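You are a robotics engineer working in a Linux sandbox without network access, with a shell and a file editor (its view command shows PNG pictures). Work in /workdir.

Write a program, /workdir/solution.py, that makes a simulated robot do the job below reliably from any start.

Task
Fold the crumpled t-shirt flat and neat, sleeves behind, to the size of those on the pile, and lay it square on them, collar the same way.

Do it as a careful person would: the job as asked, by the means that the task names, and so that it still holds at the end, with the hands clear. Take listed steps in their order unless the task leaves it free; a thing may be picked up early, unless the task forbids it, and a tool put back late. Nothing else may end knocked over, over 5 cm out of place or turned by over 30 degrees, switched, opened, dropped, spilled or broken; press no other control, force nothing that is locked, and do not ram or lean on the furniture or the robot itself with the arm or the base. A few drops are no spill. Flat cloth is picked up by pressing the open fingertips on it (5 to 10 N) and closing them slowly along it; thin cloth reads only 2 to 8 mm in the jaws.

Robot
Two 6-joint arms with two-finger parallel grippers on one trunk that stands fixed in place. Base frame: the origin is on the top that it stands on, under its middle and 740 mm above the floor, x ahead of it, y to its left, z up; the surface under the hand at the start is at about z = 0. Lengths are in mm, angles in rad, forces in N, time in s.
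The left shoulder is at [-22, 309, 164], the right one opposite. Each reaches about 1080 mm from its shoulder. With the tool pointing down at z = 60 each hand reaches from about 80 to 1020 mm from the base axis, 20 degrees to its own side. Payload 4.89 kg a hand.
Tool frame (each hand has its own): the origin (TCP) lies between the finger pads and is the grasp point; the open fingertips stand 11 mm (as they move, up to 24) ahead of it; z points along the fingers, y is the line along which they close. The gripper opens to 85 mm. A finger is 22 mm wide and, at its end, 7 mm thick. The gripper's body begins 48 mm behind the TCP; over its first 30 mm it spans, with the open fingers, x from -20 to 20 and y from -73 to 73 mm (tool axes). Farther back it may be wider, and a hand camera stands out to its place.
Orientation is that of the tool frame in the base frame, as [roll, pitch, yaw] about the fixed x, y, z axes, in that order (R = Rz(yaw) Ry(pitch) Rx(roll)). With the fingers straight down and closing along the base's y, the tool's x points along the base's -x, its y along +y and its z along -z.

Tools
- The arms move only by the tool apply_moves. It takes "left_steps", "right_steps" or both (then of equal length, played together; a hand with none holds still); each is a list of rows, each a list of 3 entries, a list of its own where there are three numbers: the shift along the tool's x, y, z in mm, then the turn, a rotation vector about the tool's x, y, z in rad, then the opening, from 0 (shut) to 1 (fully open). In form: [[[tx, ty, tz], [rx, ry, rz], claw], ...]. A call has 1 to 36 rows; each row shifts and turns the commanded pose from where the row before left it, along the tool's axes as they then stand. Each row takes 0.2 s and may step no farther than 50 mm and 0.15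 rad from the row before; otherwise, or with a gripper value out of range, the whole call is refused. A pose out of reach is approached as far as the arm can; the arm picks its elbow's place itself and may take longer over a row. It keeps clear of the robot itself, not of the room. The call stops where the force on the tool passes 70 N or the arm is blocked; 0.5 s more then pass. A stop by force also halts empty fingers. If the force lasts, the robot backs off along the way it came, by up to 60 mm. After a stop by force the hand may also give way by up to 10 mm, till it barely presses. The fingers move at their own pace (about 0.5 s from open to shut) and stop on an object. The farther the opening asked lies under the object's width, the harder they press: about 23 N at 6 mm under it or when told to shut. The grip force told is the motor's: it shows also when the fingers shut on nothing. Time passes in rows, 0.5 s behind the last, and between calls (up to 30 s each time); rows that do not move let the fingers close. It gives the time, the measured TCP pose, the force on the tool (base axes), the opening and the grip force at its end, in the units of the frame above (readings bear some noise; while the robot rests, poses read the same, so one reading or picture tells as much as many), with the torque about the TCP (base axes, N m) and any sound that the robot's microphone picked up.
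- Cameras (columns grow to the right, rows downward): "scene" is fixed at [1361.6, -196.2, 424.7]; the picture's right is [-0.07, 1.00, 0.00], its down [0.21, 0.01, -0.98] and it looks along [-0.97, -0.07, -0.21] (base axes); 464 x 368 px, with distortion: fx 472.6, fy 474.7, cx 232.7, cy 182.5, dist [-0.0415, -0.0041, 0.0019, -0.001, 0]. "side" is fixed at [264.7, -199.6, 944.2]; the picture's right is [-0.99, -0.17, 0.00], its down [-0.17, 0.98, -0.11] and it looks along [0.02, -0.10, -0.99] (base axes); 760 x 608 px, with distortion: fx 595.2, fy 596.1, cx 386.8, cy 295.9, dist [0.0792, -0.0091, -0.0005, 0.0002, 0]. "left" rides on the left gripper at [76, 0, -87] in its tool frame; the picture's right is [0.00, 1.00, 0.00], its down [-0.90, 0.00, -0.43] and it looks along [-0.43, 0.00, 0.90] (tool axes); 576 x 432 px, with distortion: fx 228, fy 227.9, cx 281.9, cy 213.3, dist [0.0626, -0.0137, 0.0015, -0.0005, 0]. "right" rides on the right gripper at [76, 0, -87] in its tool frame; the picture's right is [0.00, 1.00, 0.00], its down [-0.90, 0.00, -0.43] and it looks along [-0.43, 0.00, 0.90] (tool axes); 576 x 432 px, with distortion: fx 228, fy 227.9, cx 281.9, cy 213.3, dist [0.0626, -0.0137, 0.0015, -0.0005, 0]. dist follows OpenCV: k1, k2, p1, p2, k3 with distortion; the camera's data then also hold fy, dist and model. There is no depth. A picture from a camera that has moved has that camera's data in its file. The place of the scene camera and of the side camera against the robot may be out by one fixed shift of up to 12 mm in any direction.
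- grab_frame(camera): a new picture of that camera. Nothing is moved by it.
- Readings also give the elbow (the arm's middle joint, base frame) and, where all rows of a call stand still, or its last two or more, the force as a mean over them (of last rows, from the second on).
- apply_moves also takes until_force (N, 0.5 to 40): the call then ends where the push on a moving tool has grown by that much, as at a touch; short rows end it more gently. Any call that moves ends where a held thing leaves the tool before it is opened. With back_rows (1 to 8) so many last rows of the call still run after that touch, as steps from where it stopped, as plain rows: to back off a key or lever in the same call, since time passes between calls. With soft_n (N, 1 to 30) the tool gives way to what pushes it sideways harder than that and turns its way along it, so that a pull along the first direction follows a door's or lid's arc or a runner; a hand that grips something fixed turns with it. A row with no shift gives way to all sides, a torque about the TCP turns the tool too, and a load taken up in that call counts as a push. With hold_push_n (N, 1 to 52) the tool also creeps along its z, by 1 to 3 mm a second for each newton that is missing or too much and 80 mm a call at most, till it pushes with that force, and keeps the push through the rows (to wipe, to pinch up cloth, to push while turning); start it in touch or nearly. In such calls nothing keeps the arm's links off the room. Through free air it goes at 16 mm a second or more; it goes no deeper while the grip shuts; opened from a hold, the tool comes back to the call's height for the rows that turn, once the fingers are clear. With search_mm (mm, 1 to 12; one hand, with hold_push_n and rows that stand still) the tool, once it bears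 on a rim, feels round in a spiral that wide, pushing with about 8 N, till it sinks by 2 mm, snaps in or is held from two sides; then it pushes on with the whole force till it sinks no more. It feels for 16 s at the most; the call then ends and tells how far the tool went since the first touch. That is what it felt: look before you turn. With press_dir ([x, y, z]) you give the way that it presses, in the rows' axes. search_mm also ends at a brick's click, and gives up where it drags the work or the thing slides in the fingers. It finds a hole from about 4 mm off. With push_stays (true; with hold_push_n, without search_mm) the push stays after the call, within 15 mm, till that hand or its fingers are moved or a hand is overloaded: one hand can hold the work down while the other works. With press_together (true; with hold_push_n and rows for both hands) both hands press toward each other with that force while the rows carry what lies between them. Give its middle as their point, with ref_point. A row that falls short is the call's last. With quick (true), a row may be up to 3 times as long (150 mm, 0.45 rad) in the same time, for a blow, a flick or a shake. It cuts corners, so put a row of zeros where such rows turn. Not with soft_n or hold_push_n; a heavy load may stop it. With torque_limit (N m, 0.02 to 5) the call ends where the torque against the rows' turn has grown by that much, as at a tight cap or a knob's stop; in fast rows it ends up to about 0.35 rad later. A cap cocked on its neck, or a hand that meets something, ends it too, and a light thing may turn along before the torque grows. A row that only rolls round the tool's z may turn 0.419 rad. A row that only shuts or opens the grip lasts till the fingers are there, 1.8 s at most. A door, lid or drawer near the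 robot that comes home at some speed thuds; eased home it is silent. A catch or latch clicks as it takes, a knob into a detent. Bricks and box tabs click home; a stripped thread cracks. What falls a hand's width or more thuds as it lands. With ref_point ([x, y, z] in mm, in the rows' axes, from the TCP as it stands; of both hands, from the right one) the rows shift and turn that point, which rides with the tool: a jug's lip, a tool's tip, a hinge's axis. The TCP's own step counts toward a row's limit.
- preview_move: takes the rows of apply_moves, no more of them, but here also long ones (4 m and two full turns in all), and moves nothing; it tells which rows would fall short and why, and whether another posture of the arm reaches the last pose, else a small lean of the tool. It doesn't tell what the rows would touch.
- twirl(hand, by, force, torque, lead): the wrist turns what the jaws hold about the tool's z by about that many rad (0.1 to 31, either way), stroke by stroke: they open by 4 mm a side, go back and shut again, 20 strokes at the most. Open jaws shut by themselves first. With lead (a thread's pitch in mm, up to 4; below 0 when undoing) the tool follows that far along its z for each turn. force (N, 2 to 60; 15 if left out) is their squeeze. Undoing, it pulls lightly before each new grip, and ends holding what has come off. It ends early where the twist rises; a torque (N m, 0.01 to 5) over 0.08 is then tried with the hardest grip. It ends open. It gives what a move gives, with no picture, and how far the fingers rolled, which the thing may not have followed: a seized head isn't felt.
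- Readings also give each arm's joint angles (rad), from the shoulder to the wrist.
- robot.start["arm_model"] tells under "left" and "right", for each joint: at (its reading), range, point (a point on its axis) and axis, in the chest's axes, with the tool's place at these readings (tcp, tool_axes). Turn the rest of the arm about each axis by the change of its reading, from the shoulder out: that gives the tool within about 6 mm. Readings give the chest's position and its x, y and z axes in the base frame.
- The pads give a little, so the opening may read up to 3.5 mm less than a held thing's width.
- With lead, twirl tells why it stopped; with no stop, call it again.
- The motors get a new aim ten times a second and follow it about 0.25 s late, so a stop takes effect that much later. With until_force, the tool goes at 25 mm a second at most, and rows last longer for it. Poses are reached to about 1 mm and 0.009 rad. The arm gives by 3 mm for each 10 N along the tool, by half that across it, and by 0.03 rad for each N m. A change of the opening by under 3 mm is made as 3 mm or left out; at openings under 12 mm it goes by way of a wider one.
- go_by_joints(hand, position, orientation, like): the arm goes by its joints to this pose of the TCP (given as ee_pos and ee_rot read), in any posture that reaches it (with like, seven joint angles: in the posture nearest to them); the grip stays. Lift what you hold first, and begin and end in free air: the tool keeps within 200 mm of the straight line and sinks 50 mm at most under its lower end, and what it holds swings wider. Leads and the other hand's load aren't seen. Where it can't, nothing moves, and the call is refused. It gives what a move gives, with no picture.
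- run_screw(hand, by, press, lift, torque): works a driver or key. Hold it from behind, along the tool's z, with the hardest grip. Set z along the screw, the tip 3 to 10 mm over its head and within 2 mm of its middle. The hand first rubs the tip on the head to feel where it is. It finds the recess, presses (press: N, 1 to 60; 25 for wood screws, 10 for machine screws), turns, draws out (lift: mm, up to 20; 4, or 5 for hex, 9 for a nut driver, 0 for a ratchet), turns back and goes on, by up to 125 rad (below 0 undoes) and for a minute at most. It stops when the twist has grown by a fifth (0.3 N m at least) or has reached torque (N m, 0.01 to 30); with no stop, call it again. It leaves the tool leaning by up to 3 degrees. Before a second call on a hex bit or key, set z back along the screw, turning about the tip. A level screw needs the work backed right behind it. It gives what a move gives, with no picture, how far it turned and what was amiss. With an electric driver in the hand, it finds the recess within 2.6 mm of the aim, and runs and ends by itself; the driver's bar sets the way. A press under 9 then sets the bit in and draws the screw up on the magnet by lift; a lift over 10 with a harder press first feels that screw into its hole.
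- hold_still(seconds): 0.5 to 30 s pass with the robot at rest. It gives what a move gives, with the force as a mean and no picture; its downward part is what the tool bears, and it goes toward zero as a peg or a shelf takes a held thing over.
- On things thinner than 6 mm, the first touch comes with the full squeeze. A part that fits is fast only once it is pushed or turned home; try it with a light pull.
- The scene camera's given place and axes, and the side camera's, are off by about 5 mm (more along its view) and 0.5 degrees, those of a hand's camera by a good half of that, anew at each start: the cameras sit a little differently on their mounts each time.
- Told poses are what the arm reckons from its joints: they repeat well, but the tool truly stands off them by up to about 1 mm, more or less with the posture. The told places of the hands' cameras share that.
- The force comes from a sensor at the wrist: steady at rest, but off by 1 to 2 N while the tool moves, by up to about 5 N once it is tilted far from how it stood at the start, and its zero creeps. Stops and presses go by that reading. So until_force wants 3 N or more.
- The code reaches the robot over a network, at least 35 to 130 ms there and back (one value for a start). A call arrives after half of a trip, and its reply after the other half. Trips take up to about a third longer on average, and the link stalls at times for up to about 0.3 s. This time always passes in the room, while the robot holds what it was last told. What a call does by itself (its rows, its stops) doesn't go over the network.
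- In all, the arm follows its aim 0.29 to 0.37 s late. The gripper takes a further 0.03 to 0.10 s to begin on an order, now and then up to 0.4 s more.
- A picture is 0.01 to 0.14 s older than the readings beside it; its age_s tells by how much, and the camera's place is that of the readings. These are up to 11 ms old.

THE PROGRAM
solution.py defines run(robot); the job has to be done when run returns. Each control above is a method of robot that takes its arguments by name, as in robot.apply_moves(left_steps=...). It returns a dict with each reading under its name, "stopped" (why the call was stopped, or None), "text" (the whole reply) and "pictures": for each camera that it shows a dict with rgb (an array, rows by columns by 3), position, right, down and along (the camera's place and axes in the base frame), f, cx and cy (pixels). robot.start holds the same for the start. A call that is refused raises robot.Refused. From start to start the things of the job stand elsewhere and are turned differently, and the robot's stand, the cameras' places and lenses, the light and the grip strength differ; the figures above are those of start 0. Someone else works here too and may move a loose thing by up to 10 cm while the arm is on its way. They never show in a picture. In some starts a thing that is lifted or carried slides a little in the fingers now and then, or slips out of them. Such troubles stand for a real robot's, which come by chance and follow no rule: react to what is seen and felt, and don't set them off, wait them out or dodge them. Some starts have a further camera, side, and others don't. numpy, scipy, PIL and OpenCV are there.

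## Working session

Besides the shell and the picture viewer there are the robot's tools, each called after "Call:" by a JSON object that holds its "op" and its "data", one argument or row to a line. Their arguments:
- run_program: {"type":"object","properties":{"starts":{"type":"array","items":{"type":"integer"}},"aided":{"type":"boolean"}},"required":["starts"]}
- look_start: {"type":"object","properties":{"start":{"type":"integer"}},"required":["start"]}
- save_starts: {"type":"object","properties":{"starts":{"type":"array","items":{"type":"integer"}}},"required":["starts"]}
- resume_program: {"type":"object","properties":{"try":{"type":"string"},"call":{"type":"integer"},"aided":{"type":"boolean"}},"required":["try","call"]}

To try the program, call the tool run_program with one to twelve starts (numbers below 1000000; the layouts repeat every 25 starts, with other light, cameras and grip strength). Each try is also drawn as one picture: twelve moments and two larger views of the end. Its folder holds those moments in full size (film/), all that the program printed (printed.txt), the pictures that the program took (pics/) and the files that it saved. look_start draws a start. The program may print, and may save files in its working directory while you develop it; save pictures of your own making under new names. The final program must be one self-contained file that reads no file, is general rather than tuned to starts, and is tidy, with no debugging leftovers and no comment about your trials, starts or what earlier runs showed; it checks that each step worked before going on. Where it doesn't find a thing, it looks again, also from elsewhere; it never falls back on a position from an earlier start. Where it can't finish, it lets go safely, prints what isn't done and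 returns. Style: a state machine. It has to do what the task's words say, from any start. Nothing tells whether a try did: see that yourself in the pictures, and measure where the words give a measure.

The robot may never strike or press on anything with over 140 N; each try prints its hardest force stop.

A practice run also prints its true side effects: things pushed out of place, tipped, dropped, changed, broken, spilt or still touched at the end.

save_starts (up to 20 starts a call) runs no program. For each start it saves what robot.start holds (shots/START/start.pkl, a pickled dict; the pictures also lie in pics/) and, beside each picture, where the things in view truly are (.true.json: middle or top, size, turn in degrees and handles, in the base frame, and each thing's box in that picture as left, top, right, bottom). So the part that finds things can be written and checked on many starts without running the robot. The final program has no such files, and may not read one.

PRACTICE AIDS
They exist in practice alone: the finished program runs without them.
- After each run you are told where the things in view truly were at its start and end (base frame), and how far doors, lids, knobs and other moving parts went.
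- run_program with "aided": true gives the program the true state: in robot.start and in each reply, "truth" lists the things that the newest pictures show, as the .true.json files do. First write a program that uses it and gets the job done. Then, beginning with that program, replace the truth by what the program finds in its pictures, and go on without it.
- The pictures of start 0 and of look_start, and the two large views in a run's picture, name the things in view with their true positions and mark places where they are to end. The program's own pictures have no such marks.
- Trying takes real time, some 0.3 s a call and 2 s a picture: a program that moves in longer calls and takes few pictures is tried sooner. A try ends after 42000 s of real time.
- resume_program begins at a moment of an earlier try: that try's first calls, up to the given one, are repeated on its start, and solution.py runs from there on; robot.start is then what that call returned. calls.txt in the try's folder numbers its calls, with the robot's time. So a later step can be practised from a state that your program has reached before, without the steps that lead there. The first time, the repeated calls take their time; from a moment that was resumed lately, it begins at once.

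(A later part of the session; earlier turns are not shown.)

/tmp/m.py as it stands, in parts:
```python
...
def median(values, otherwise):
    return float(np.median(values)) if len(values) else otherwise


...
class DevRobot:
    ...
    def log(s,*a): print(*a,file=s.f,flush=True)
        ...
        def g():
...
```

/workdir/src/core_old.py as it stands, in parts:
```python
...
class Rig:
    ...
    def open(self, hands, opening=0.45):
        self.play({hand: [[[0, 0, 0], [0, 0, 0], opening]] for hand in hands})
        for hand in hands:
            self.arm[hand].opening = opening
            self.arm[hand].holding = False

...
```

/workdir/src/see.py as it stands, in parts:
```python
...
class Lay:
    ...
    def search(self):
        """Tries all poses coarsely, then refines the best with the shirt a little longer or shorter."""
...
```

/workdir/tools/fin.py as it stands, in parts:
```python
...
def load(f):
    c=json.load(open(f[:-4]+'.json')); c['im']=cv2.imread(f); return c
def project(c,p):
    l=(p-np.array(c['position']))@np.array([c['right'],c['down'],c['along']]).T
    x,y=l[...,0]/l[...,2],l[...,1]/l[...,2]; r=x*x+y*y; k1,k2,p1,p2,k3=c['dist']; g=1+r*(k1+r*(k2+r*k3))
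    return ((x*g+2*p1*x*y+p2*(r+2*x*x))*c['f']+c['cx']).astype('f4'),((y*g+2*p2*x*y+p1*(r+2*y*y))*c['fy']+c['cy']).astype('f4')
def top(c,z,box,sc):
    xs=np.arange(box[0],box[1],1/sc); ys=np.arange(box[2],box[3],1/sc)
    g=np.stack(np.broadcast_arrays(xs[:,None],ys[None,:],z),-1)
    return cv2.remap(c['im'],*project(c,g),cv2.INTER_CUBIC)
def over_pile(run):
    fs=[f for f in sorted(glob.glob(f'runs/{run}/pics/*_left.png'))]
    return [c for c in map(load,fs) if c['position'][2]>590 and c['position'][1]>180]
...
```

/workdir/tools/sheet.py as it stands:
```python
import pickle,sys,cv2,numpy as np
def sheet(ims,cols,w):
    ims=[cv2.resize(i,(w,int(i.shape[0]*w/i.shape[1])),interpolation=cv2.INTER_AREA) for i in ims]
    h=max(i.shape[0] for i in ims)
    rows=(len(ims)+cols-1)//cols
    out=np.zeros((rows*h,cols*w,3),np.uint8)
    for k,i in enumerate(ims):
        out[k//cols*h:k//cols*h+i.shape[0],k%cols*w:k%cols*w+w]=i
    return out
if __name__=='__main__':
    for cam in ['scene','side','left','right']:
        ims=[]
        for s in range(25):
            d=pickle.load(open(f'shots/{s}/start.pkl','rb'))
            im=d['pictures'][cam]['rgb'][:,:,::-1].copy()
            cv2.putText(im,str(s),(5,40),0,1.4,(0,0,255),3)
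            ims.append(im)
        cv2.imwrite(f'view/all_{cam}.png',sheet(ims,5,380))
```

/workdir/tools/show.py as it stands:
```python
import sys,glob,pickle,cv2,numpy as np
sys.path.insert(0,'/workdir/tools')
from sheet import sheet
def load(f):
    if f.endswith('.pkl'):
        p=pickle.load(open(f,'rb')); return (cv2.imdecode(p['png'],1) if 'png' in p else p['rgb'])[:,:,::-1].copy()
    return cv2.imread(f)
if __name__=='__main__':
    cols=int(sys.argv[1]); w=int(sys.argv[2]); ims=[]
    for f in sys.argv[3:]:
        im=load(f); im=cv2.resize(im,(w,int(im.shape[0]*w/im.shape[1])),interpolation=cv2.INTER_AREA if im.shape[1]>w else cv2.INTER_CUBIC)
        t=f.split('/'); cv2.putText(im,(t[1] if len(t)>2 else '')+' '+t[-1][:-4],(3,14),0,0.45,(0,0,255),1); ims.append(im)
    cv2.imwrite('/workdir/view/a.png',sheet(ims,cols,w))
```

View /workdir/view/a.png

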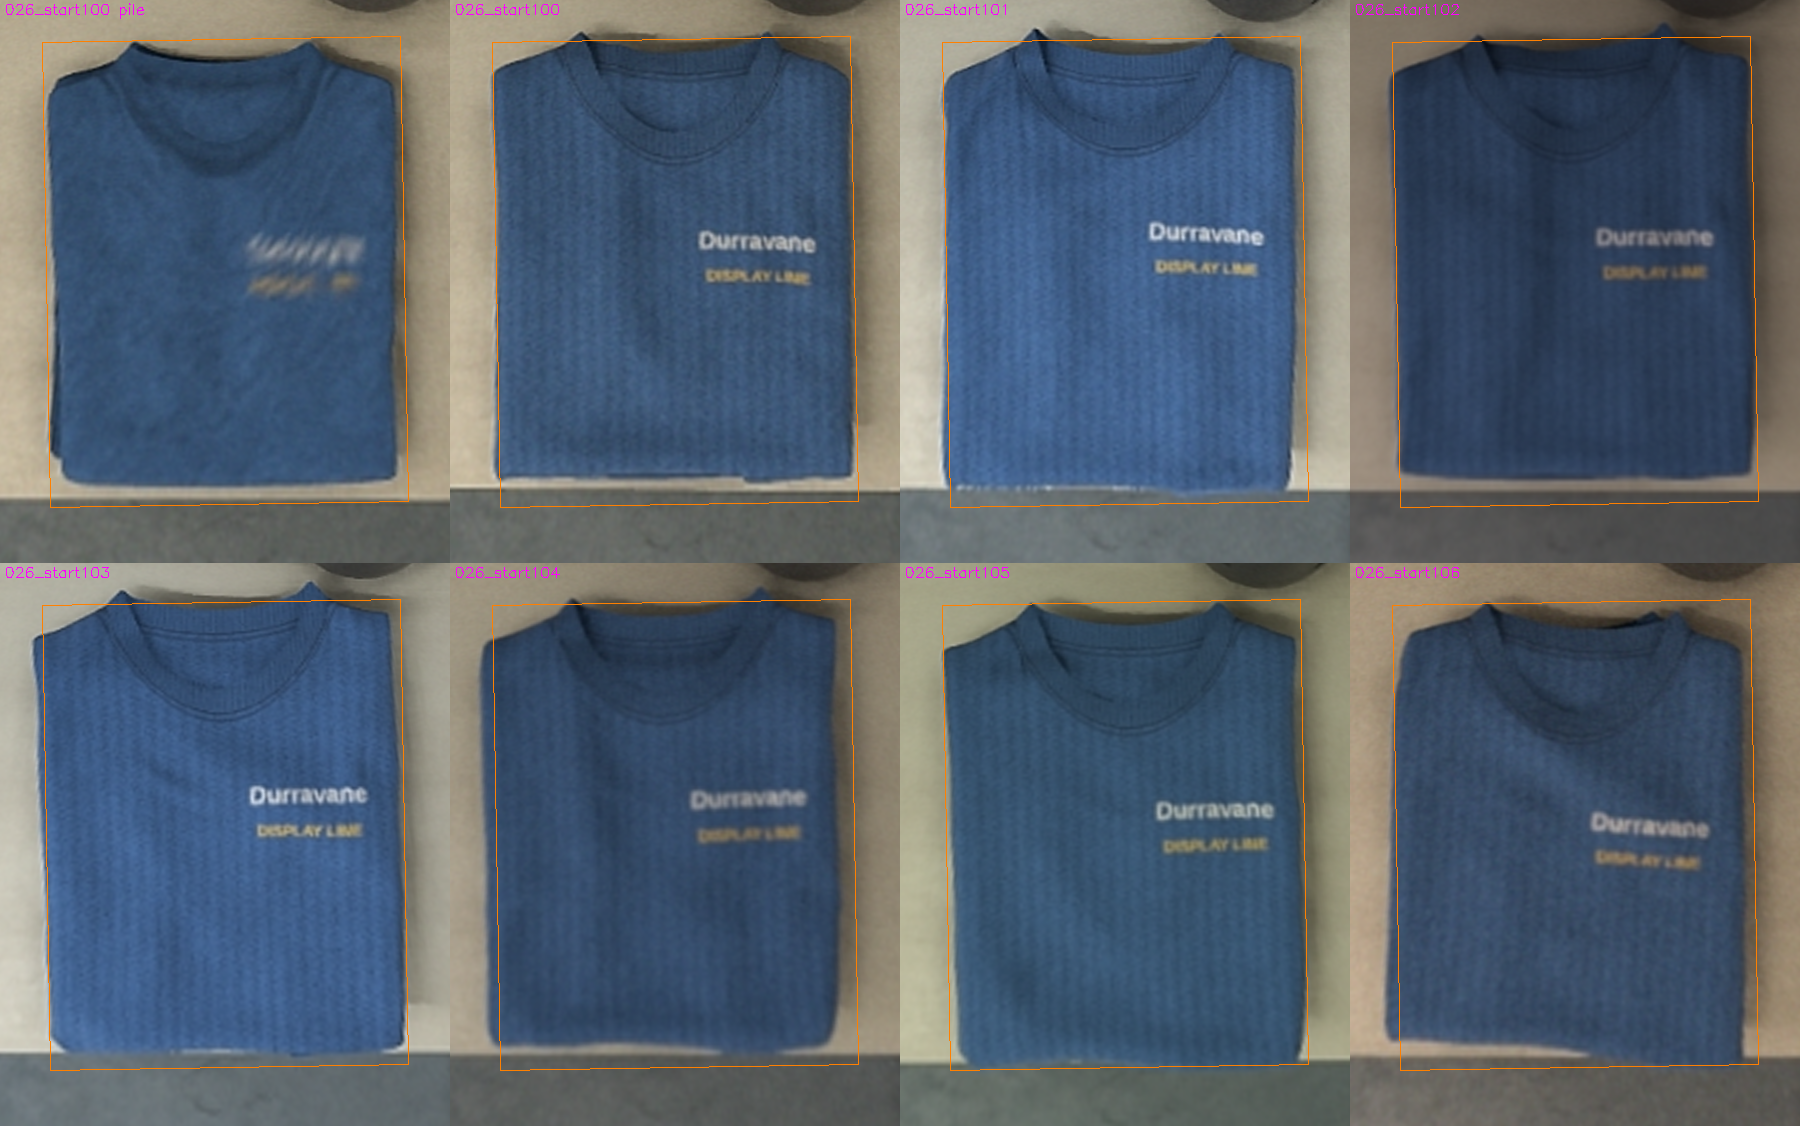

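```bash
cd /workdir && python3 tools/fin.py 3 1.4 026_start108 026_start109 026_start110 026_start111 026_start112 026_start108b
```

```text
026_start108 3
026_start109 3
026_start110 3
026_start111 3
026_start112 3
026_start108 3
```

View /workdir/view/a.png

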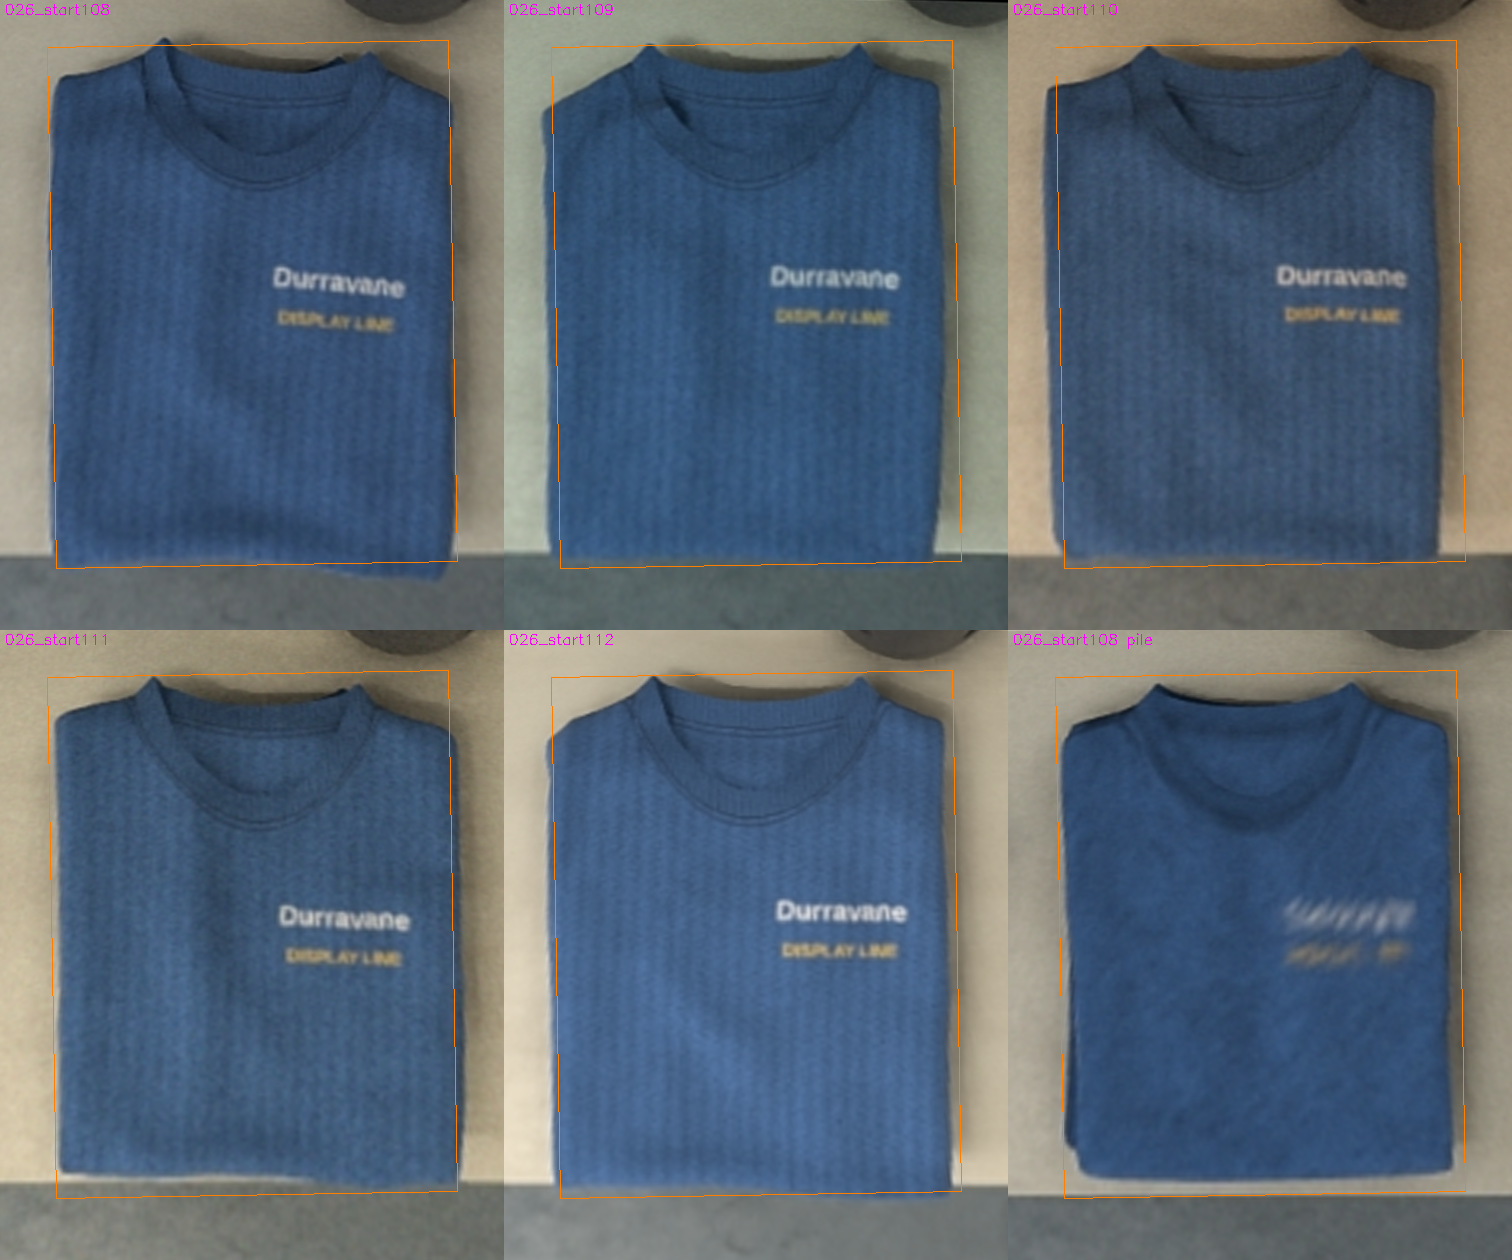

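```bash
cd /workdir && cat > tools/meas.py <<'EOF'
import sys; sys.path.insert(0,'tools')
from fin import *
def mask(c,z,box,sc=1.):
    im=top(c,z,box,sc).astype('f4')+6
    ref=np.median(im[60:330,2:14].reshape(-1,3),axis=0)
    t=np.log((im[...,0]/ref[0])/(im[...,2]/ref[2]))
    mid=np.median(t[150:300,110:190]); 
    m=cv2.morphologyEx((t>0.62*mid).astype('u1'),cv2.MORPH_OPEN,np.ones((3,3),'u1'))
    k=max(cv2.findContours(m,cv2.RETR_EXTERNAL,cv2.CHAIN_APPROX_NONE)[0],key=cv2.contourArea)[:,0]
    return k[:,::-1]+np.array([box[0],box[2]],float)
def edges(p,py):
    R=np.array([[np.cos(.0175),-np.sin(.0175)],[np.sin(.0175),np.cos(.0175)]])
    q=(p-(347,py))@R
    a,b=q.T
    near=b[(np.abs(a)<130)&(b<0)]; far=b[(np.abs(a)<130)&(b>0)]; fold=a[(np.abs(b)<115)&(a>0)]
    return dict(top=a.min(),fold=np.median(fold),foldmax=a.max(),foldmin=fold.min(),near=np.median(near),nearmax=b.min(),far=np.median(far),farmax=b.max())
for run in sys.argv[1:]:
    cs=over_pile(run); py=244 if int(run.split('start')[1])%25 in(9,20) else 294
    box=(110,590,py-190,py+190)
    P=edges(mask(cs[0],25.,box),py); 
    for z in (50.,):
        S=edges(mask(cs[-1],z,box),py)
        print(run,'pile %.0fx%.0f'%(P['far']-P['near'],P['fold']-P['top']),'shirt %.0fx%.0f'%(S['far']-S['near'],S['fold']-S['top']),
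          '| edge out: collar %+.0f fold %+.0f near %+.0f far %+.0f'%(P['top']-S['top'],S['fold']-P['fold'],P['near']-S['near'],S['far']-P['far']),
          '| most out: fold %+.0f near %+.0f far %+.0f'%(S['foldmax']-P['fold'],P['near']-S['nearmax'],S['farmax']-P['far']),
          '| fold skew %.0f'%(S['foldmax']-S['foldmin']), '| pile fold at %.0f top %.0f'%(P['fold'],P['top']))
EOF
python3 tools/meas.py $(cd runs; ls -d 026_start*)
```

```text
026_start100 pile 277x361 shirt 282x357 | edge out: collar +5 fold -9 near +2 far +2 | most out: fold -5 near +7 far +5 | fold skew 7 | pile fold at 174 top -186
026_start101 pile 274x357 shirt 279x368 | edge out: collar +13 fold -1 near +5 far +0 | most out: fold +7 near +9 far +3 | fold skew 10 | pile fold at 174 top -182
026_start102 pile 276x358 shirt 283x362 | edge out: collar +13 fold -9 near +2 far +5 | most out: fold -7 near +5 far +7 | fold skew 6 | pile fold at 174 top -183
026_start103 pile 277x360 shirt 285x375 | edge out: collar +14 fold +1 near +4 far +4 | most out: fold +6 near +10 far +5 | fold skew 8 | pile fold at 174 top -186
026_start104 pile 275x357 shirt 279x363 | edge out: collar +11 fold -6 near +8 far -4 | most out: fold +4 near +10 far -1 | fold skew 13 | pile fold at 174 top -183
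026_start105 pile 276x358 shirt 277x371 | edge out: collar +9 fold +5 near +1 far -0 | most out: fold +10 near +6 far +2 | fold skew 11 | pile fold at 181 top -177
026_start106 pile 276x358 shirt 280x359 | edge out: collar +3 fold -1 near +6 far -1 | most out: fold +15 near +13 far -0 | fold skew 27 | pile fold at 175 top -182
026_start108 pile 277x359 shirt 285x377 | edge out: collar +11 fold +8 near +4 far +5 | most out: fold +22 near +6 far +8 | fold skew 18 | pile fold at 178 top -180
026_start109 pile 275x357 shirt 281x371 | edge out: collar +6 fold +8 near +6 far +0 | most out: fold +14 near +8 far +2 | fold skew 10 | pile fold at 177 top -180
026_start110 pile 272x353 shirt 277x367 | edge out: collar +9 fold +5 near +8 far -3 | most out: fold +11 near +10 far -2 | fold skew 10 | pile fold at 178 top -175
026_start111 pile 275x356 shirt 285x356 | edge out: collar +3 fold -3 near +2 far +9 | most out: fold +9 near +4 far +10 | fold skew 15 | pile fold at 176 top -180
026_start112 pile 274x356 shirt 282x368 | edge out: collar +8 fold +5 near +7 far +1 | most out: fold +14 near +8 far +3 | fold skew 13 | pile fold at 179 top -176
```

```bash
cd /workdir && python3 - <<'EOF'
import cv2,glob,sys
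sys.path.insert(0,'tools')
from sheet import sheet
ims=[]
for r in sorted(glob.glob('runs/026_start*')):
    f=sorted(glob.glob(r+'/film/*.png'))[-1]; im=cv2.imread(f); h,w=im.shape[:2]
    print(r,im.shape)
    c=im[int(h*.45):int(h*.8),int(w*.62):].copy(); c=cv2.resize(c,None,fx=450/c.shape[1],fy=450/c.shape[1],interpolation=cv2.INTER_CUBIC)
    cv2.putText(c,r[-3:],(4,18),0,0.7,(255,0,255),2); ims.append(c)
cv2.imwrite('view/b.png',sheet(ims,4,450))
EOF
```

```text
runs/026_start100 (400, 640, 3)
runs/026_start101 (400, 640, 3)
runs/026_start102 (400, 640, 3)
runs/026_start103 (400, 640, 3)
runs/026_start104 (400, 640, 3)
runs/026_start105 (400, 640, 3)
runs/026_start106 (400, 640, 3)
runs/026_start108 (400, 640, 3)
runs/026_start109 (400, 640, 3)
runs/026_start110 (400, 640, 3)
runs/026_start111 (400, 640, 3)
runs/026_start112 (400, 640, 3)
```

View /workdir/view/b.png

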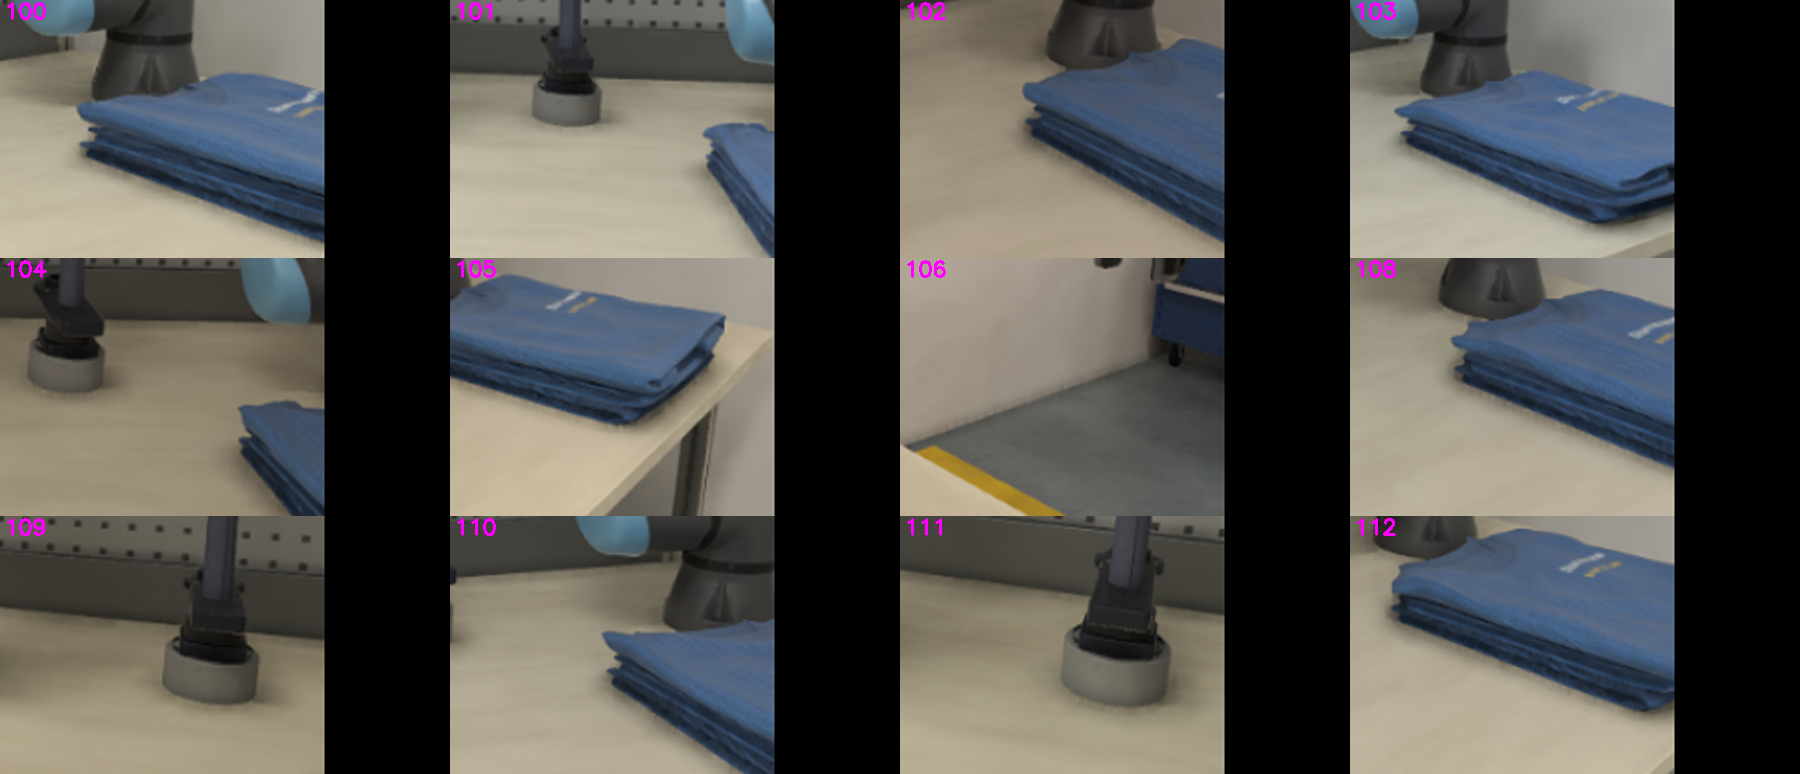

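```bash
cd /workdir && python3 tools/show.py 3 640 $(for s in 105 106 108 109 111 112; do ls runs/026_start$s/film/11_*; done); ls shots | tr '\n' ' '; ls shots/5 shots/5/pics
```

```text
0 1 10 11 12 13 14 15 16 17 18 19 2 20 21 22 23 24 25 26 27 28 29 3 30 31 32 33 34 35 36 37 38 39 4 5 6 7 8 9 shots/5:
pics
start.pkl

shots/5/pics:
000_left.json
000_left.png
000_left.true.json
000_right.json
000_right.png
000_right.true.json
000_scene.json
000_scene.png
000_scene.true.json
000_side.json
000_side.png
000_side.true.json
```

Call:
{"op": "save_starts", "data": {
  "starts": [103,105,106,108,109,111,112]
}}

```text
shots/103: start.pkl, pics/000_scene.true.json, pics/000_right.true.json, pics/000_left.true.json, pics/000_side.true.json
shots/105: start.pkl, pics/000_scene.true.json, pics/000_right.true.json, pics/000_left.true.json, pics/000_side.true.json
shots/106: start.pkl, pics/000_scene.true.json, pics/000_right.true.json, pics/000_left.true.json, pics/000_side.true.json
shots/108: start.pkl, pics/000_scene.true.json, pics/000_right.true.json, pics/000_left.true.json, pics/000_side.true.json
shots/109: start.pkl, pics/000_scene.true.json, pics/000_right.true.json, pics/000_left.true.json, pics/000_side.true.json
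shots/111: start.pkl, pics/000_scene.true.json, pics/000_right.true.json, pics/000_left.true.json, pics/000_side.true.json
shots/112: start.pkl, pics/000_scene.true.json, pics/000_right.true.json, pics/000_left.true.json, pics/000_side.true.json
```

View /workdir/view/a.png

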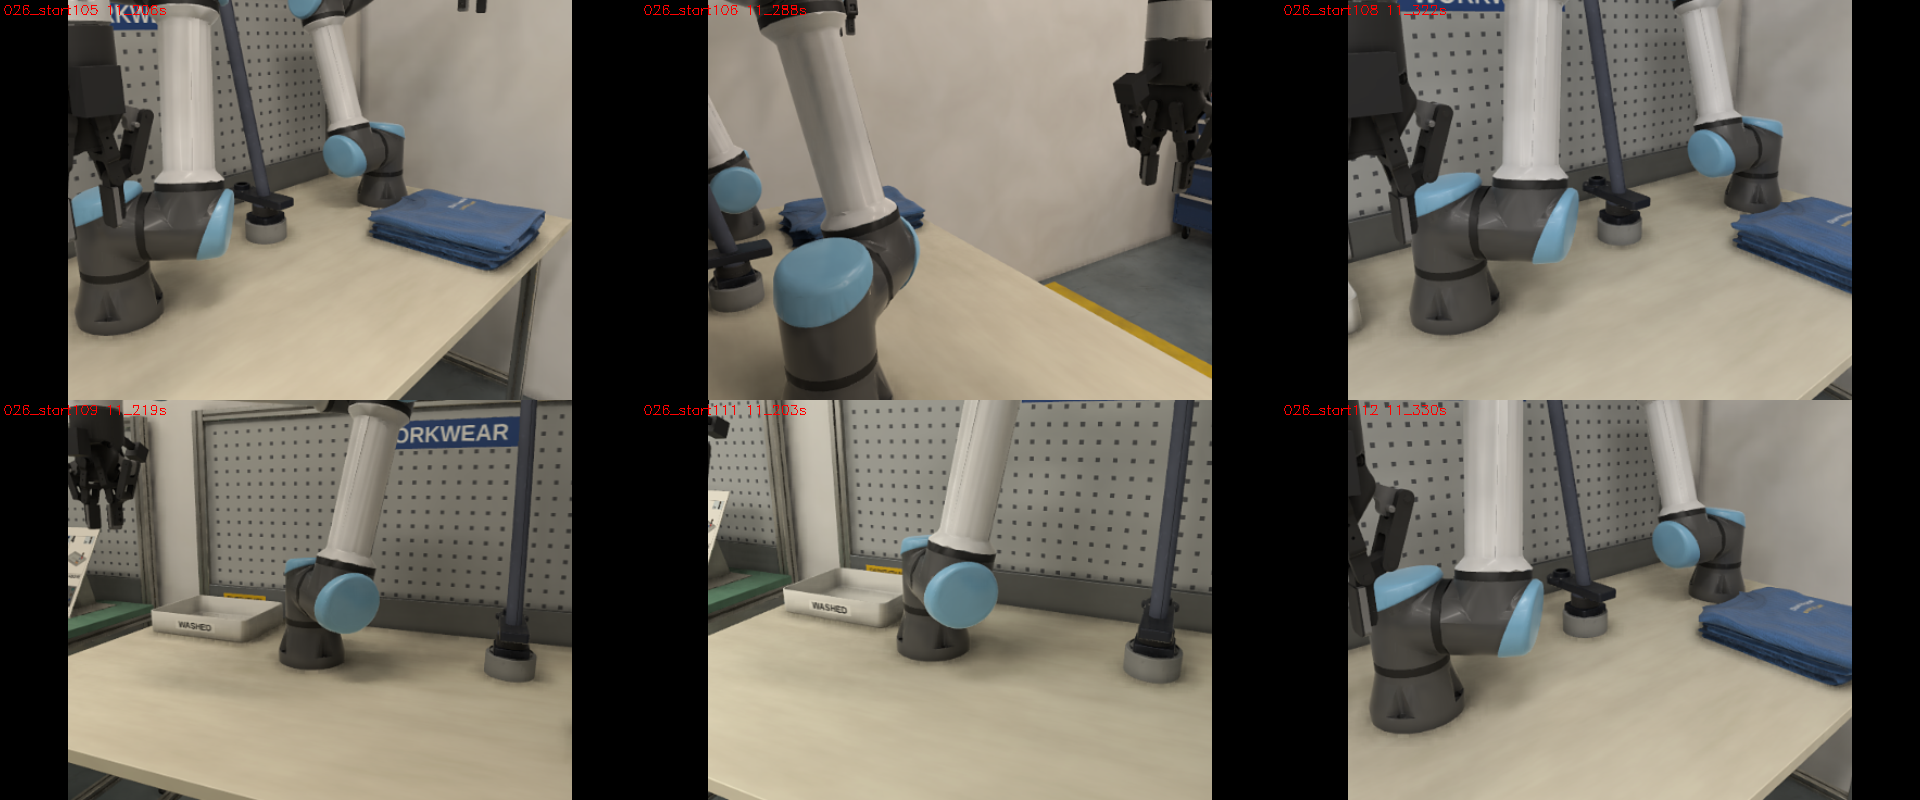

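```bash
cd /workdir && python3 - <<'EOF'
import sys; sys.path.insert(0,'tools')
from fin import *
c=json.load(open('shots/105/pics/000_scene.json')); s0=cv2.imread('shots/105/pics/000_scene.png'); print(s0.shape,c)
f=cv2.imread(sorted(glob.glob('runs/026_start105/film/*.png'))[-1]); f0=cv2.imread(sorted(glob.glob('runs/026_start105/film/*.png'))[0])
cols=np.where(f.max((0,2))>0)[0]; print(cols[0],cols[-1])
size=(s0.shape[1],s0.shape[0])
f=cv2.resize(f[:,cols[0]:cols[-1]+1],size,interpolation=cv2.INTER_CUBIC); f0=cv2.resize(f0[:,cols[0]:cols[-1]+1],size,interpolation=cv2.INTER_CUBIC)
out=[]
for im in (f0,f):
    K=6; x0,y0=270,160
    b=cv2.resize(im[y0:y0+100,x0:x0+190],None,fx=K,fy=K,interpolation=cv2.INTER_CUBIC)
    b=np.clip(b*1.35,0,255).astype('u1')
    for (x,y) in [(528,436),(528,156),(190,434),(190,152)]:
        for z in range(0,101,20):
            u,v=project(c,np.array([x,y,z],float)); p=(int((u-x0+.5)*K),int((v-y0+.5)*K))
            cv2.circle(b,p,2,(0,255,255),-1); cv2.putText(b,str(z),(p[0]+4,p[1]+4),0,.4,(0,0,255),1)
    out.append(b)
cv2.imwrite('view/a.png',np.vstack(out))
EOF
```

```text
(368, 464, 3) {'position': [855.1, -812.3, 472.0], 'right': [0.7654, 0.6435, 0.0], 'down': [0.1958, -0.2329, -0.9526], 'along': [-0.613, 0.7291, -0.3042], 'f': 472.6, 'cx': 232.7, 'cy': 182.5, 'fy': 474.7, 'dist': [-0.0415, -0.0041, 0.0019, -0.001, 0], 'model': 'radial', 'age_s': 0.121}
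68 571
```

View /workdir/view/a.png

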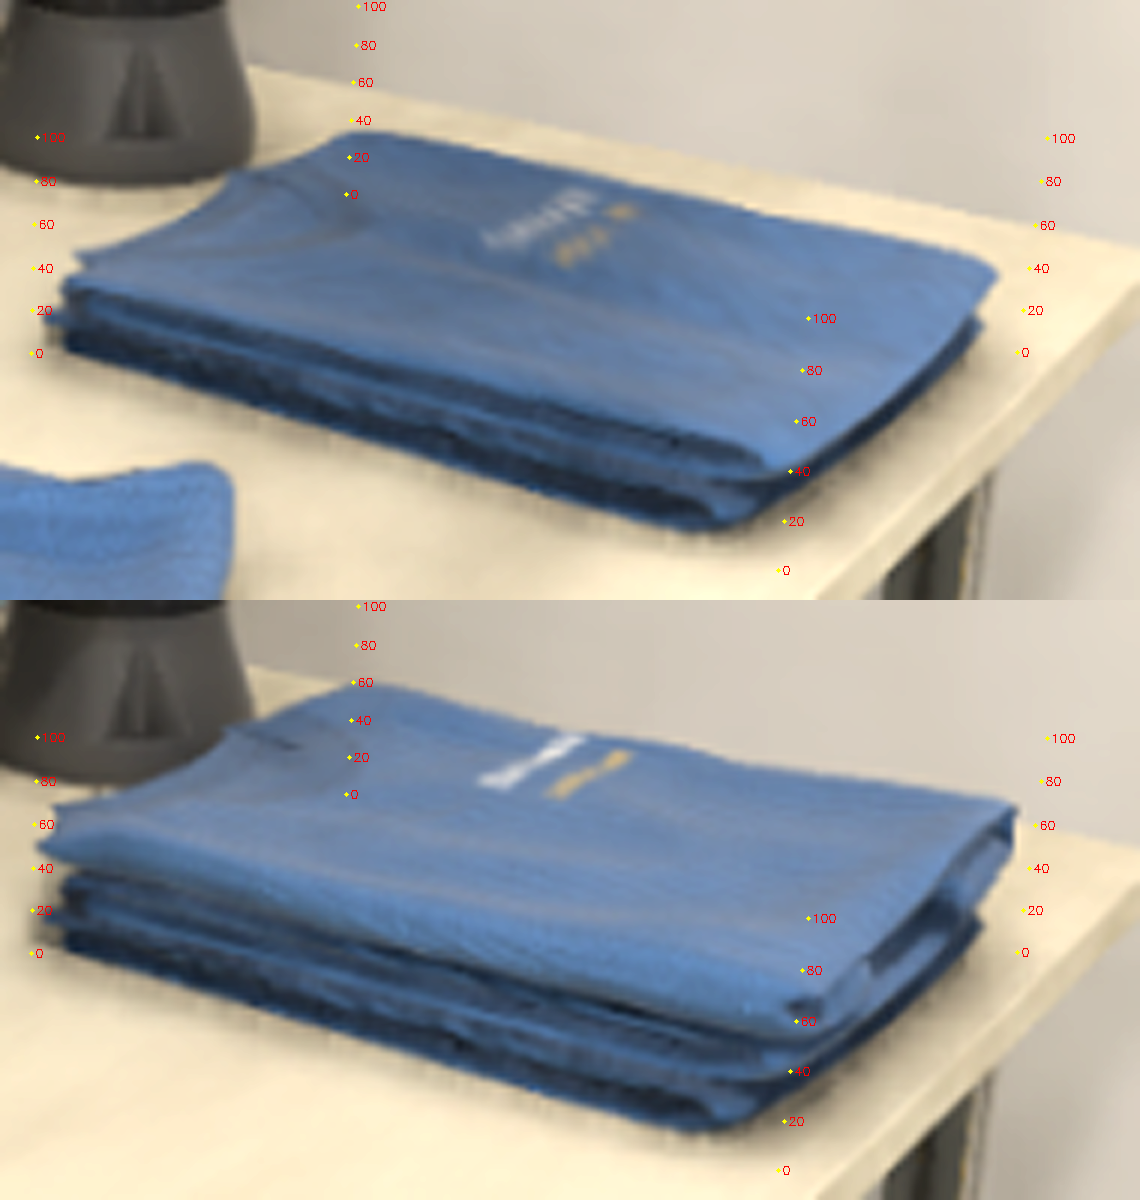

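View /workdir/runs/026_start110/film.png

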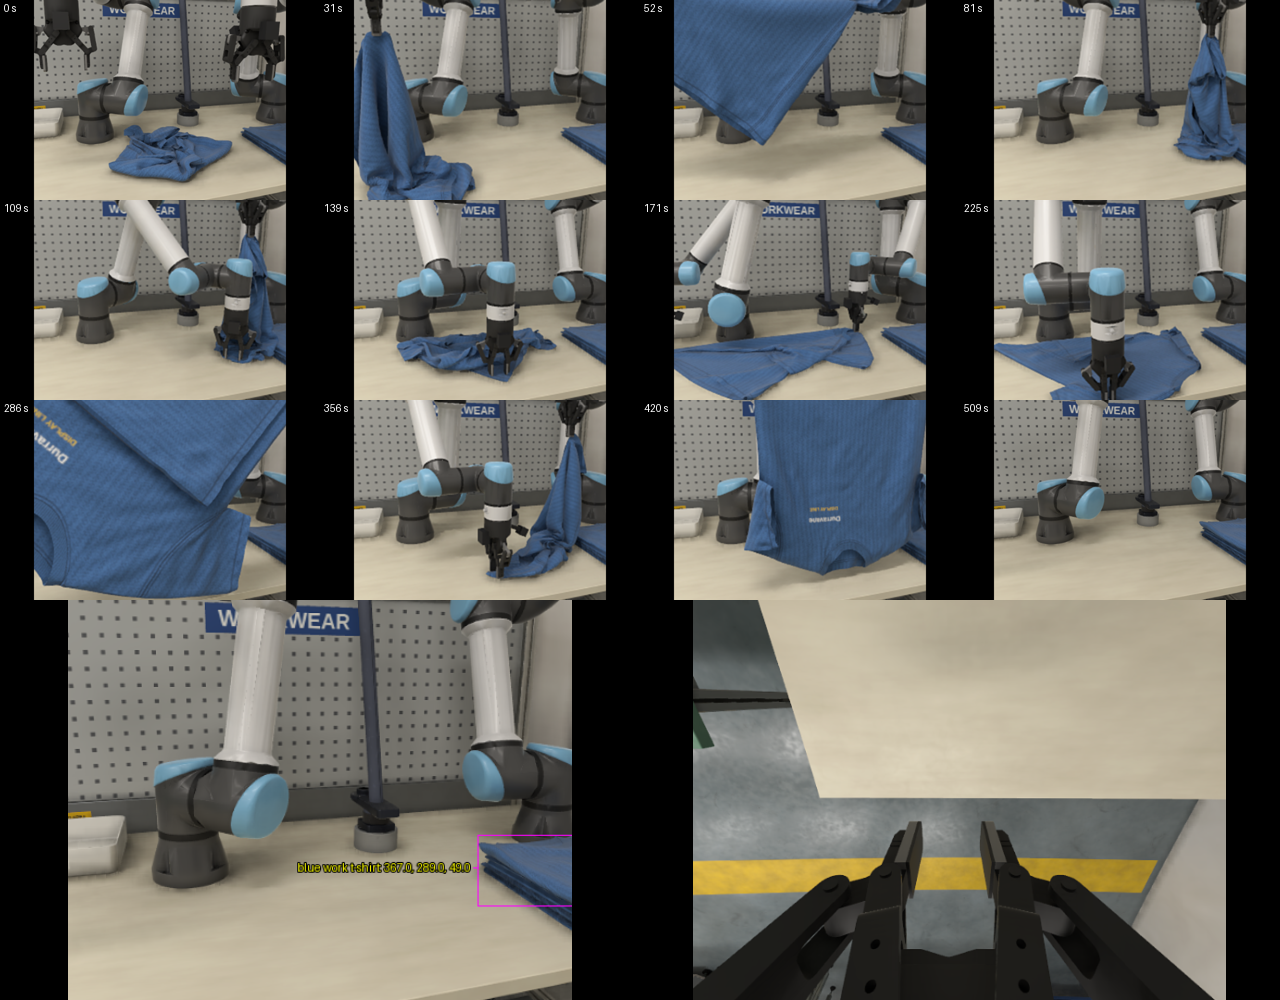

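```bash
cd /workdir && cat > tools/seq.py <<'EOF'
import sys; sys.path.insert(0,'tools')
from fin import *
import re
for run in sys.argv[1:]:
    grabs=[l.split() for l in open(f'runs/{run}/calls.txt') if 'grab_frame' in l]
    fs=sorted(glob.glob(f'runs/{run}/pics/*.png')); fs=[f for f in fs if '/000_' not in f]
    print(run,len(grabs),len(fs))
    print('  ',' | '.join('%s %s %s'%(g[1],f.split('_')[-1][0],np.round(json.load(open(f[:-4]+'.json'))['position'],-1).astype(int).tolist()) for g,f in zip(grabs,fs)))
    print('   other:',[l.strip() for l in open(f'runs/{run}/calls.txt') if not re.search(r's (apply_moves|grab_frame)\s*$',l)])
EOF
python3 tools/seq.py 026_start103 026_start106 026_start108 026_start110 026_start112 026_start104 026_start109; cat src/main.py; sed -n '/^class End/,$p' src/see.py
```

```text
026_start103 33 33
   2.6 l [220, -80, 650] | 2.8 r [250, -580, 650] | 11.4 l [290, 280, 620] | 13.4 l [220, -80, 650] | 13.6 r [250, -580, 650] | 27.2 l [300, -60, 590] | 55.1 l [220, -80, 640] | 55.2 r [250, -580, 650] | 73.2 l [300, 140, 470] | 73.3 r [300, -530, 470] | 74.5 l [300, 140, 500] | 74.7 r [300, -530, 500] | 75.8 l [300, 140, 530] | 75.9 r [300, -530, 530] | 84.0 l [320, -70, 560] | 84.1 r [320, -470, 560] | 106.8 l [240, -60, 600] | 152.7 l [290, 280, 610] | 156.4 l [390, -170, 570] | 178.3 l [290, 140, 450] | 178.4 r [290, -480, 450] | 179.6 l [290, 140, 480] | 179.7 r [290, -480, 480] | 180.8 l [290, 140, 510] | 181.0 r [290, -480, 510] | 182.2 l [290, 140, 540] | 182.4 r [290, -480, 540] | 189.9 l [320, -50, 550] | 190.0 r [320, -450, 550] | 211.9 l [240, -60, 600] | 243.1 l [290, 280, 610] | 246.6 l [390, -170, 570] | 290.2 l [280, 270, 610]
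   other: []
026_start106 24 24
   1.9 l [220, -80, 650] | 2.0 r [250, -580, 650] | 10.9 l [300, 290, 620] | 12.9 l [220, -80, 650] | 13.1 r [250, -580, 650] | 32.3 l [300, -60, 590] | 58.4 l [220, -80, 640] | 58.5 r [250, -580, 640] | 82.9 l [300, -60, 590] | 104.4 l [220, -80, 640] | 104.5 r [250, -580, 650] | 118.4 r [300, -470, 590] | 143.1 l [220, -80, 640] | 143.2 r [250, -580, 640] | 167.1 l [260, 140, 480] | 167.3 r [280, -420, 480] | 168.4 l [260, 140, 510] | 168.6 r [270, -420, 510] | 176.2 l [320, -20, 550] | 176.4 r [320, -420, 560] | 204.0 l [240, -60, 600] | 239.7 l [290, 290, 610] | 243.2 l [390, -170, 580] | 287.4 l [280, 270, 610]
   other: []
026_start108 29 29
   1.4 l [220, -80, 650] | 1.6 r [250, -580, 650] | 10.3 l [300, 290, 620] | 12.4 l [220, -80, 650] | 12.6 r [250, -580, 650] | 26.6 l [300, -60, 590] | 58.3 l [220, -80, 640] | 58.4 r [250, -580, 650] | 73.1 r [300, -470, 590] | 101.9 l [220, -80, 640] | 102.0 r [250, -580, 650] | 116.9 r [300, -470, 590] | 142.6 l [220, -80, 640] | 142.8 r [250, -580, 650] | 157.8 r [300, -470, 590] | 181.6 l [220, -80, 640] | 181.7 r [250, -580, 650] | 207.9 l [230, 140, 470] | 208.0 r [270, -370, 470] | 209.2 l [230, 140, 500] | 209.3 r [270, -370, 500] | 210.4 l [230, 140, 530] | 210.6 r [260, -370, 530] | 217.6 l [320, 10, 550] | 217.8 r [320, -390, 560] | 249.4 l [240, -60, 600] | 274.6 l [300, 290, 610] | 278.3 l [390, -170, 580] | 321.5 l [290, 270, 610]
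   other: []
026_start110 40 40
   1.6 l [220, -80, 650] | 1.7 r [250, -580, 650] | 10.3 l [300, 280, 620] | 12.1 l [220, -80, 650] | 12.1 r [250, -580, 650] | 30.8 l [300, -60, 590] | 62.5 l [220, -80, 640] | 62.6 r [250, -580, 640] | 80.9 r [300, -470, 590] | 105.2 r [300, -470, 590] | 134.7 l [220, -80, 640] | 134.8 r [250, -580, 640] | 148.5 l [300, -60, 580] | 175.2 l [220, -80, 640] | 175.2 r [250, -580, 640] | 189.2 r [300, -470, 580] | 212.7 l [220, -80, 640] | 212.8 r [250, -580, 640] | 231.4 l [300, -60, 580] | 256.1 l [220, -80, 640] | 256.1 r [250, -580, 650] | 270.8 l [300, -60, 580] | 295.4 l [220, -80, 640] | 295.5 r [250, -580, 650] | 310.1 r [300, -470, 590] | 333.9 l [220, -80, 640] | 334.0 r [250, -580, 640] | 352.9 r [310, -470, 580] | 377.2 l [220, -80, 640] | 377.3 r [260, -580, 640] | 397.8 l [220, 140, 480] | 397.9 r [270, -350, 470] | 398.9 l [220, 140, 510] | 399.0 r [270, -350, 500] | 406.1 l [320, 20, 550] | 406.1 r [330, -380, 560] | 432.7 l [240, -60, 600] | 461.8 l [300, 280, 610] | 465.2 l [390, -170, 580] | 508.8 l [290, 270, 610]
   other: []
026_start112 27 27
   1.7 l [220, -80, 650] | 1.9 r [250, -580, 650] | 10.6 l [300, 280, 620] | 12.8 l [220, -80, 650] | 12.9 r [250, -580, 650] | 31.2 l [300, -60, 590] | 57.7 l [220, -80, 640] | 57.9 r [250, -580, 650] | 81.8 l [300, -60, 590] | 108.2 l [300, -60, 590] | 136.5 l [220, -80, 640] | 136.7 r [250, -580, 650] | 150.1 r [300, -470, 590] | 178.6 l [220, -80, 640] | 178.8 r [250, -580, 650] | 198.3 l [240, 140, 480] | 198.5 r [270, -380, 480] | 199.7 l [240, 140, 510] | 199.8 r [270, -380, 510] | 201.2 l [240, 140, 540] | 201.3 r [260, -380, 540] | 208.4 l [320, 0, 550] | 208.6 r [320, -400, 550] | 246.7 l [240, -60, 600] | 281.7 l [300, 290, 610] | 285.4 l [390, -160, 580] | 330.4 l [290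, 280, 610]
   other: []
026_start104 21 21
   1.7 l [220, -80, 650] | 1.8 r [250, -580, 650] | 10.6 l [300, 280, 620] | 13.4 l [220, -80, 650] | 13.6 r [250, -580, 650] | 33.1 l [300, -60, 590] | 54.5 l [220, -80, 640] | 54.7 r [250, -580, 650] | 70.6 l [300, -60, 580] | 92.9 l [220, -80, 640] | 93.1 r [250, -580, 650] | 116.4 l [210, 140, 470] | 116.5 r [270, -330, 460] | 117.7 l [210, 140, 500] | 117.9 r [270, -330, 490] | 124.7 l [320, 30, 550] | 124.9 r [320, -370, 560] | 147.1 l [240, -60, 600] | 174.4 l [290, 280, 610] | 178.8 l [390, -170, 580] | 224.9 l [290, 270, 610]
   other: []
026_start109 19 19
   1.7 l [220, -80, 650] | 1.8 r [250, -580, 650] | 10.4 l [300, 230, 620] | 13.0 l [220, -80, 650] | 13.1 r [250, -580, 650] | 32.3 l [300, -60, 590] | 54.3 l [310, -60, 590] | 81.9 l [230, -80, 640] | 82.0 r [250, -580, 650] | 105.2 l [240, 120, 490] | 105.3 r [270, -380, 490] | 106.4 l [240, 120, 520] | 106.5 r [270, -380, 520] | 113.7 l [330, -10, 560] | 113.8 r [320, -410, 550] | 140.7 l [240, -110, 610] | 171.4 l [300, 230, 610] | 175.0 l [380, -210, 580] | 219.1 l [290, 220, 610]
   other: []


def run(robot):
    job = Job(robot)
    try:
        job.run()
    except (GiveUp, robot.Refused) as reason:
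        job.withdraw()
        print(f"Not done: the shirt does not lie neatly folded on the pile ({reason}).")
    else:
        print("Done: the shirt lies folded on the pile.")
class End:
    """A straight end of the shirt's body, the hem or a fold: axes with a from its middle into the cloth."""
    SLACK = 40.0

    def __init__(self, sight, into, depth):
        """into is roughly the way into the cloth, depth how far in its sides lie open."""
        def outermost(frame):
            a = frame.local(sight.border)[:, 0]
            return a < a.min() + 14

        frame = max((Frame(sight.middle, direction(into + turn)) for turn in np.arange(-0.5, 0.5, 0.01)), key=lambda f: outermost(f).sum())
        on = outermost(frame)
        for _ in range(3 if on.sum() > 40 else 0):
            a, b = frame.local(sight.border).T
            slope, offset = np.polyfit(b[on], a[on], 1)
            frame = Frame(frame.origin + offset * frame.along, frame.along - slope * frame.across)
            on = np.abs(frame.local(sight.border)[:, 0]) < 7
        self.straight = on.sum() * Plan.CELL
        plus, minus = sides(sight, frame, 15, depth)
        self.width = plus - minus
        self.frame = Frame(frame.origin + np.nan_to_num((plus + minus) / 2) * frame.across, frame.along)

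    def is_whole(self):
        return abs(self.width - 2 * Outline.HALF) < self.SLACK and self.straight > 220


class Doubled:
    """The shirt folded across once, the chest on top: its fold, and where the two tips of its collar lie from that."""

    def __init__(self, sight):
        self.fold = End(sight, 0.0, 55)
        spots = self.fold.frame.local(sight.rim)
        tips = np.array([spots[np.argmax(spots[:, 0] - 999 * (np.abs(spots[:, 1] - way * 78) > 50))] for way in (1, -1)])
        self.length, self.aside = tips.mean(0)
        self.collar = tips[0] - tips[1]

    def places(self, points):
        """Where points (u, v) of the chest lie."""
        return self.fold.frame.world([self.length, self.aside] + np.reshape(points, (-1, 2))[:, ::-1] * [-1, 1])

    def is_square(self, length):
        return (self.fold.is_whole() and self.fold.straight > 300 and dist(self.collar, (0, 150)) < 16
                and -14 < self.length - length < 17 and abs(self.aside) < 22)


class Packet:
    """A folded shirt's silhouette: its size, and axes with a from the collar's tips to the far end."""

    def __init__(self, sight):
        middle, lengths, angle = cv2.minAreaRect(sight.rim.astype(np.float32))
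        ways = [direction(math.radians(angle) + k * QUARTER) for k in range(int(lengths[0] < lengths[1]), 4, 2)]
        border = sight.border if len(sight.border) > 50 else sight.rim
        self.misfit, self.frame, self.width, self.length = min((self.fit(border, middle, way) for way in ways), key=lambda f: f[0])

    def beyond(self, places):
        """How far places lie outside the packet's rectangle."""
        half = np.array([self.length, self.width]) / 2
        return (np.abs(self.frame.local(places) - half * [1, 0]) - half).max(1)

    def print_in(self, plan):
        """Where on the packet's axes the chest's print shows; nan if it does not."""
        a, b = self.frame.local(plan.xy[plan.seen & (plan.tint < 0.5)]).T
        on = (np.abs(a - self.length / 2) < 100) & (np.abs(b) < self.width / 2 - 12)
        return np.array([median(a[on], math.nan), median(b[on], math.nan)])

    @property
    def middle(self):
        return self.frame.world([self.length / 2, 0])[0]

    @staticmethod
    def fit(border, middle, way):
        frame = Frame(middle, way)
        for _ in range(2):
            a, b = frame.local(border).T
            sides = [(side * b > 0.3 * np.ptp(b)) & (a > a.min() + 70) & (a < a.max() - 25) for side in (1, -1)]
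            if min(on.sum() for on in sides) < 12:
                return math.inf, frame, 0.0, 0.0
            lines = [np.polyfit(a[on], b[on], 1) for on in sides]
            slope, offset = np.mean(lines, axis=0)
            frame = Frame(frame.origin + offset * frame.across, frame.along + slope * frame.across)
        width = float(lines[0][1] - lines[1][1])
        a, b = frame.local(border).T
        top = (a < a.min() + 70) & (np.abs(b) < width / 2 - 15)
        shoulders = median(a[top] - [Outline.top(u) for u in b[top]], a.min())
        length = median(a[(a > a.max() - 50) & (np.abs(b) < width / 2 - 25)], a.max()) - shoulders
        frame = Frame(frame.origin + shoulders * frame.along, frame.along)
        a, b = frame.local(border).T
        return float(np.abs(Outline(width, length).outside(b, a)).mean()), frame, width, length
```

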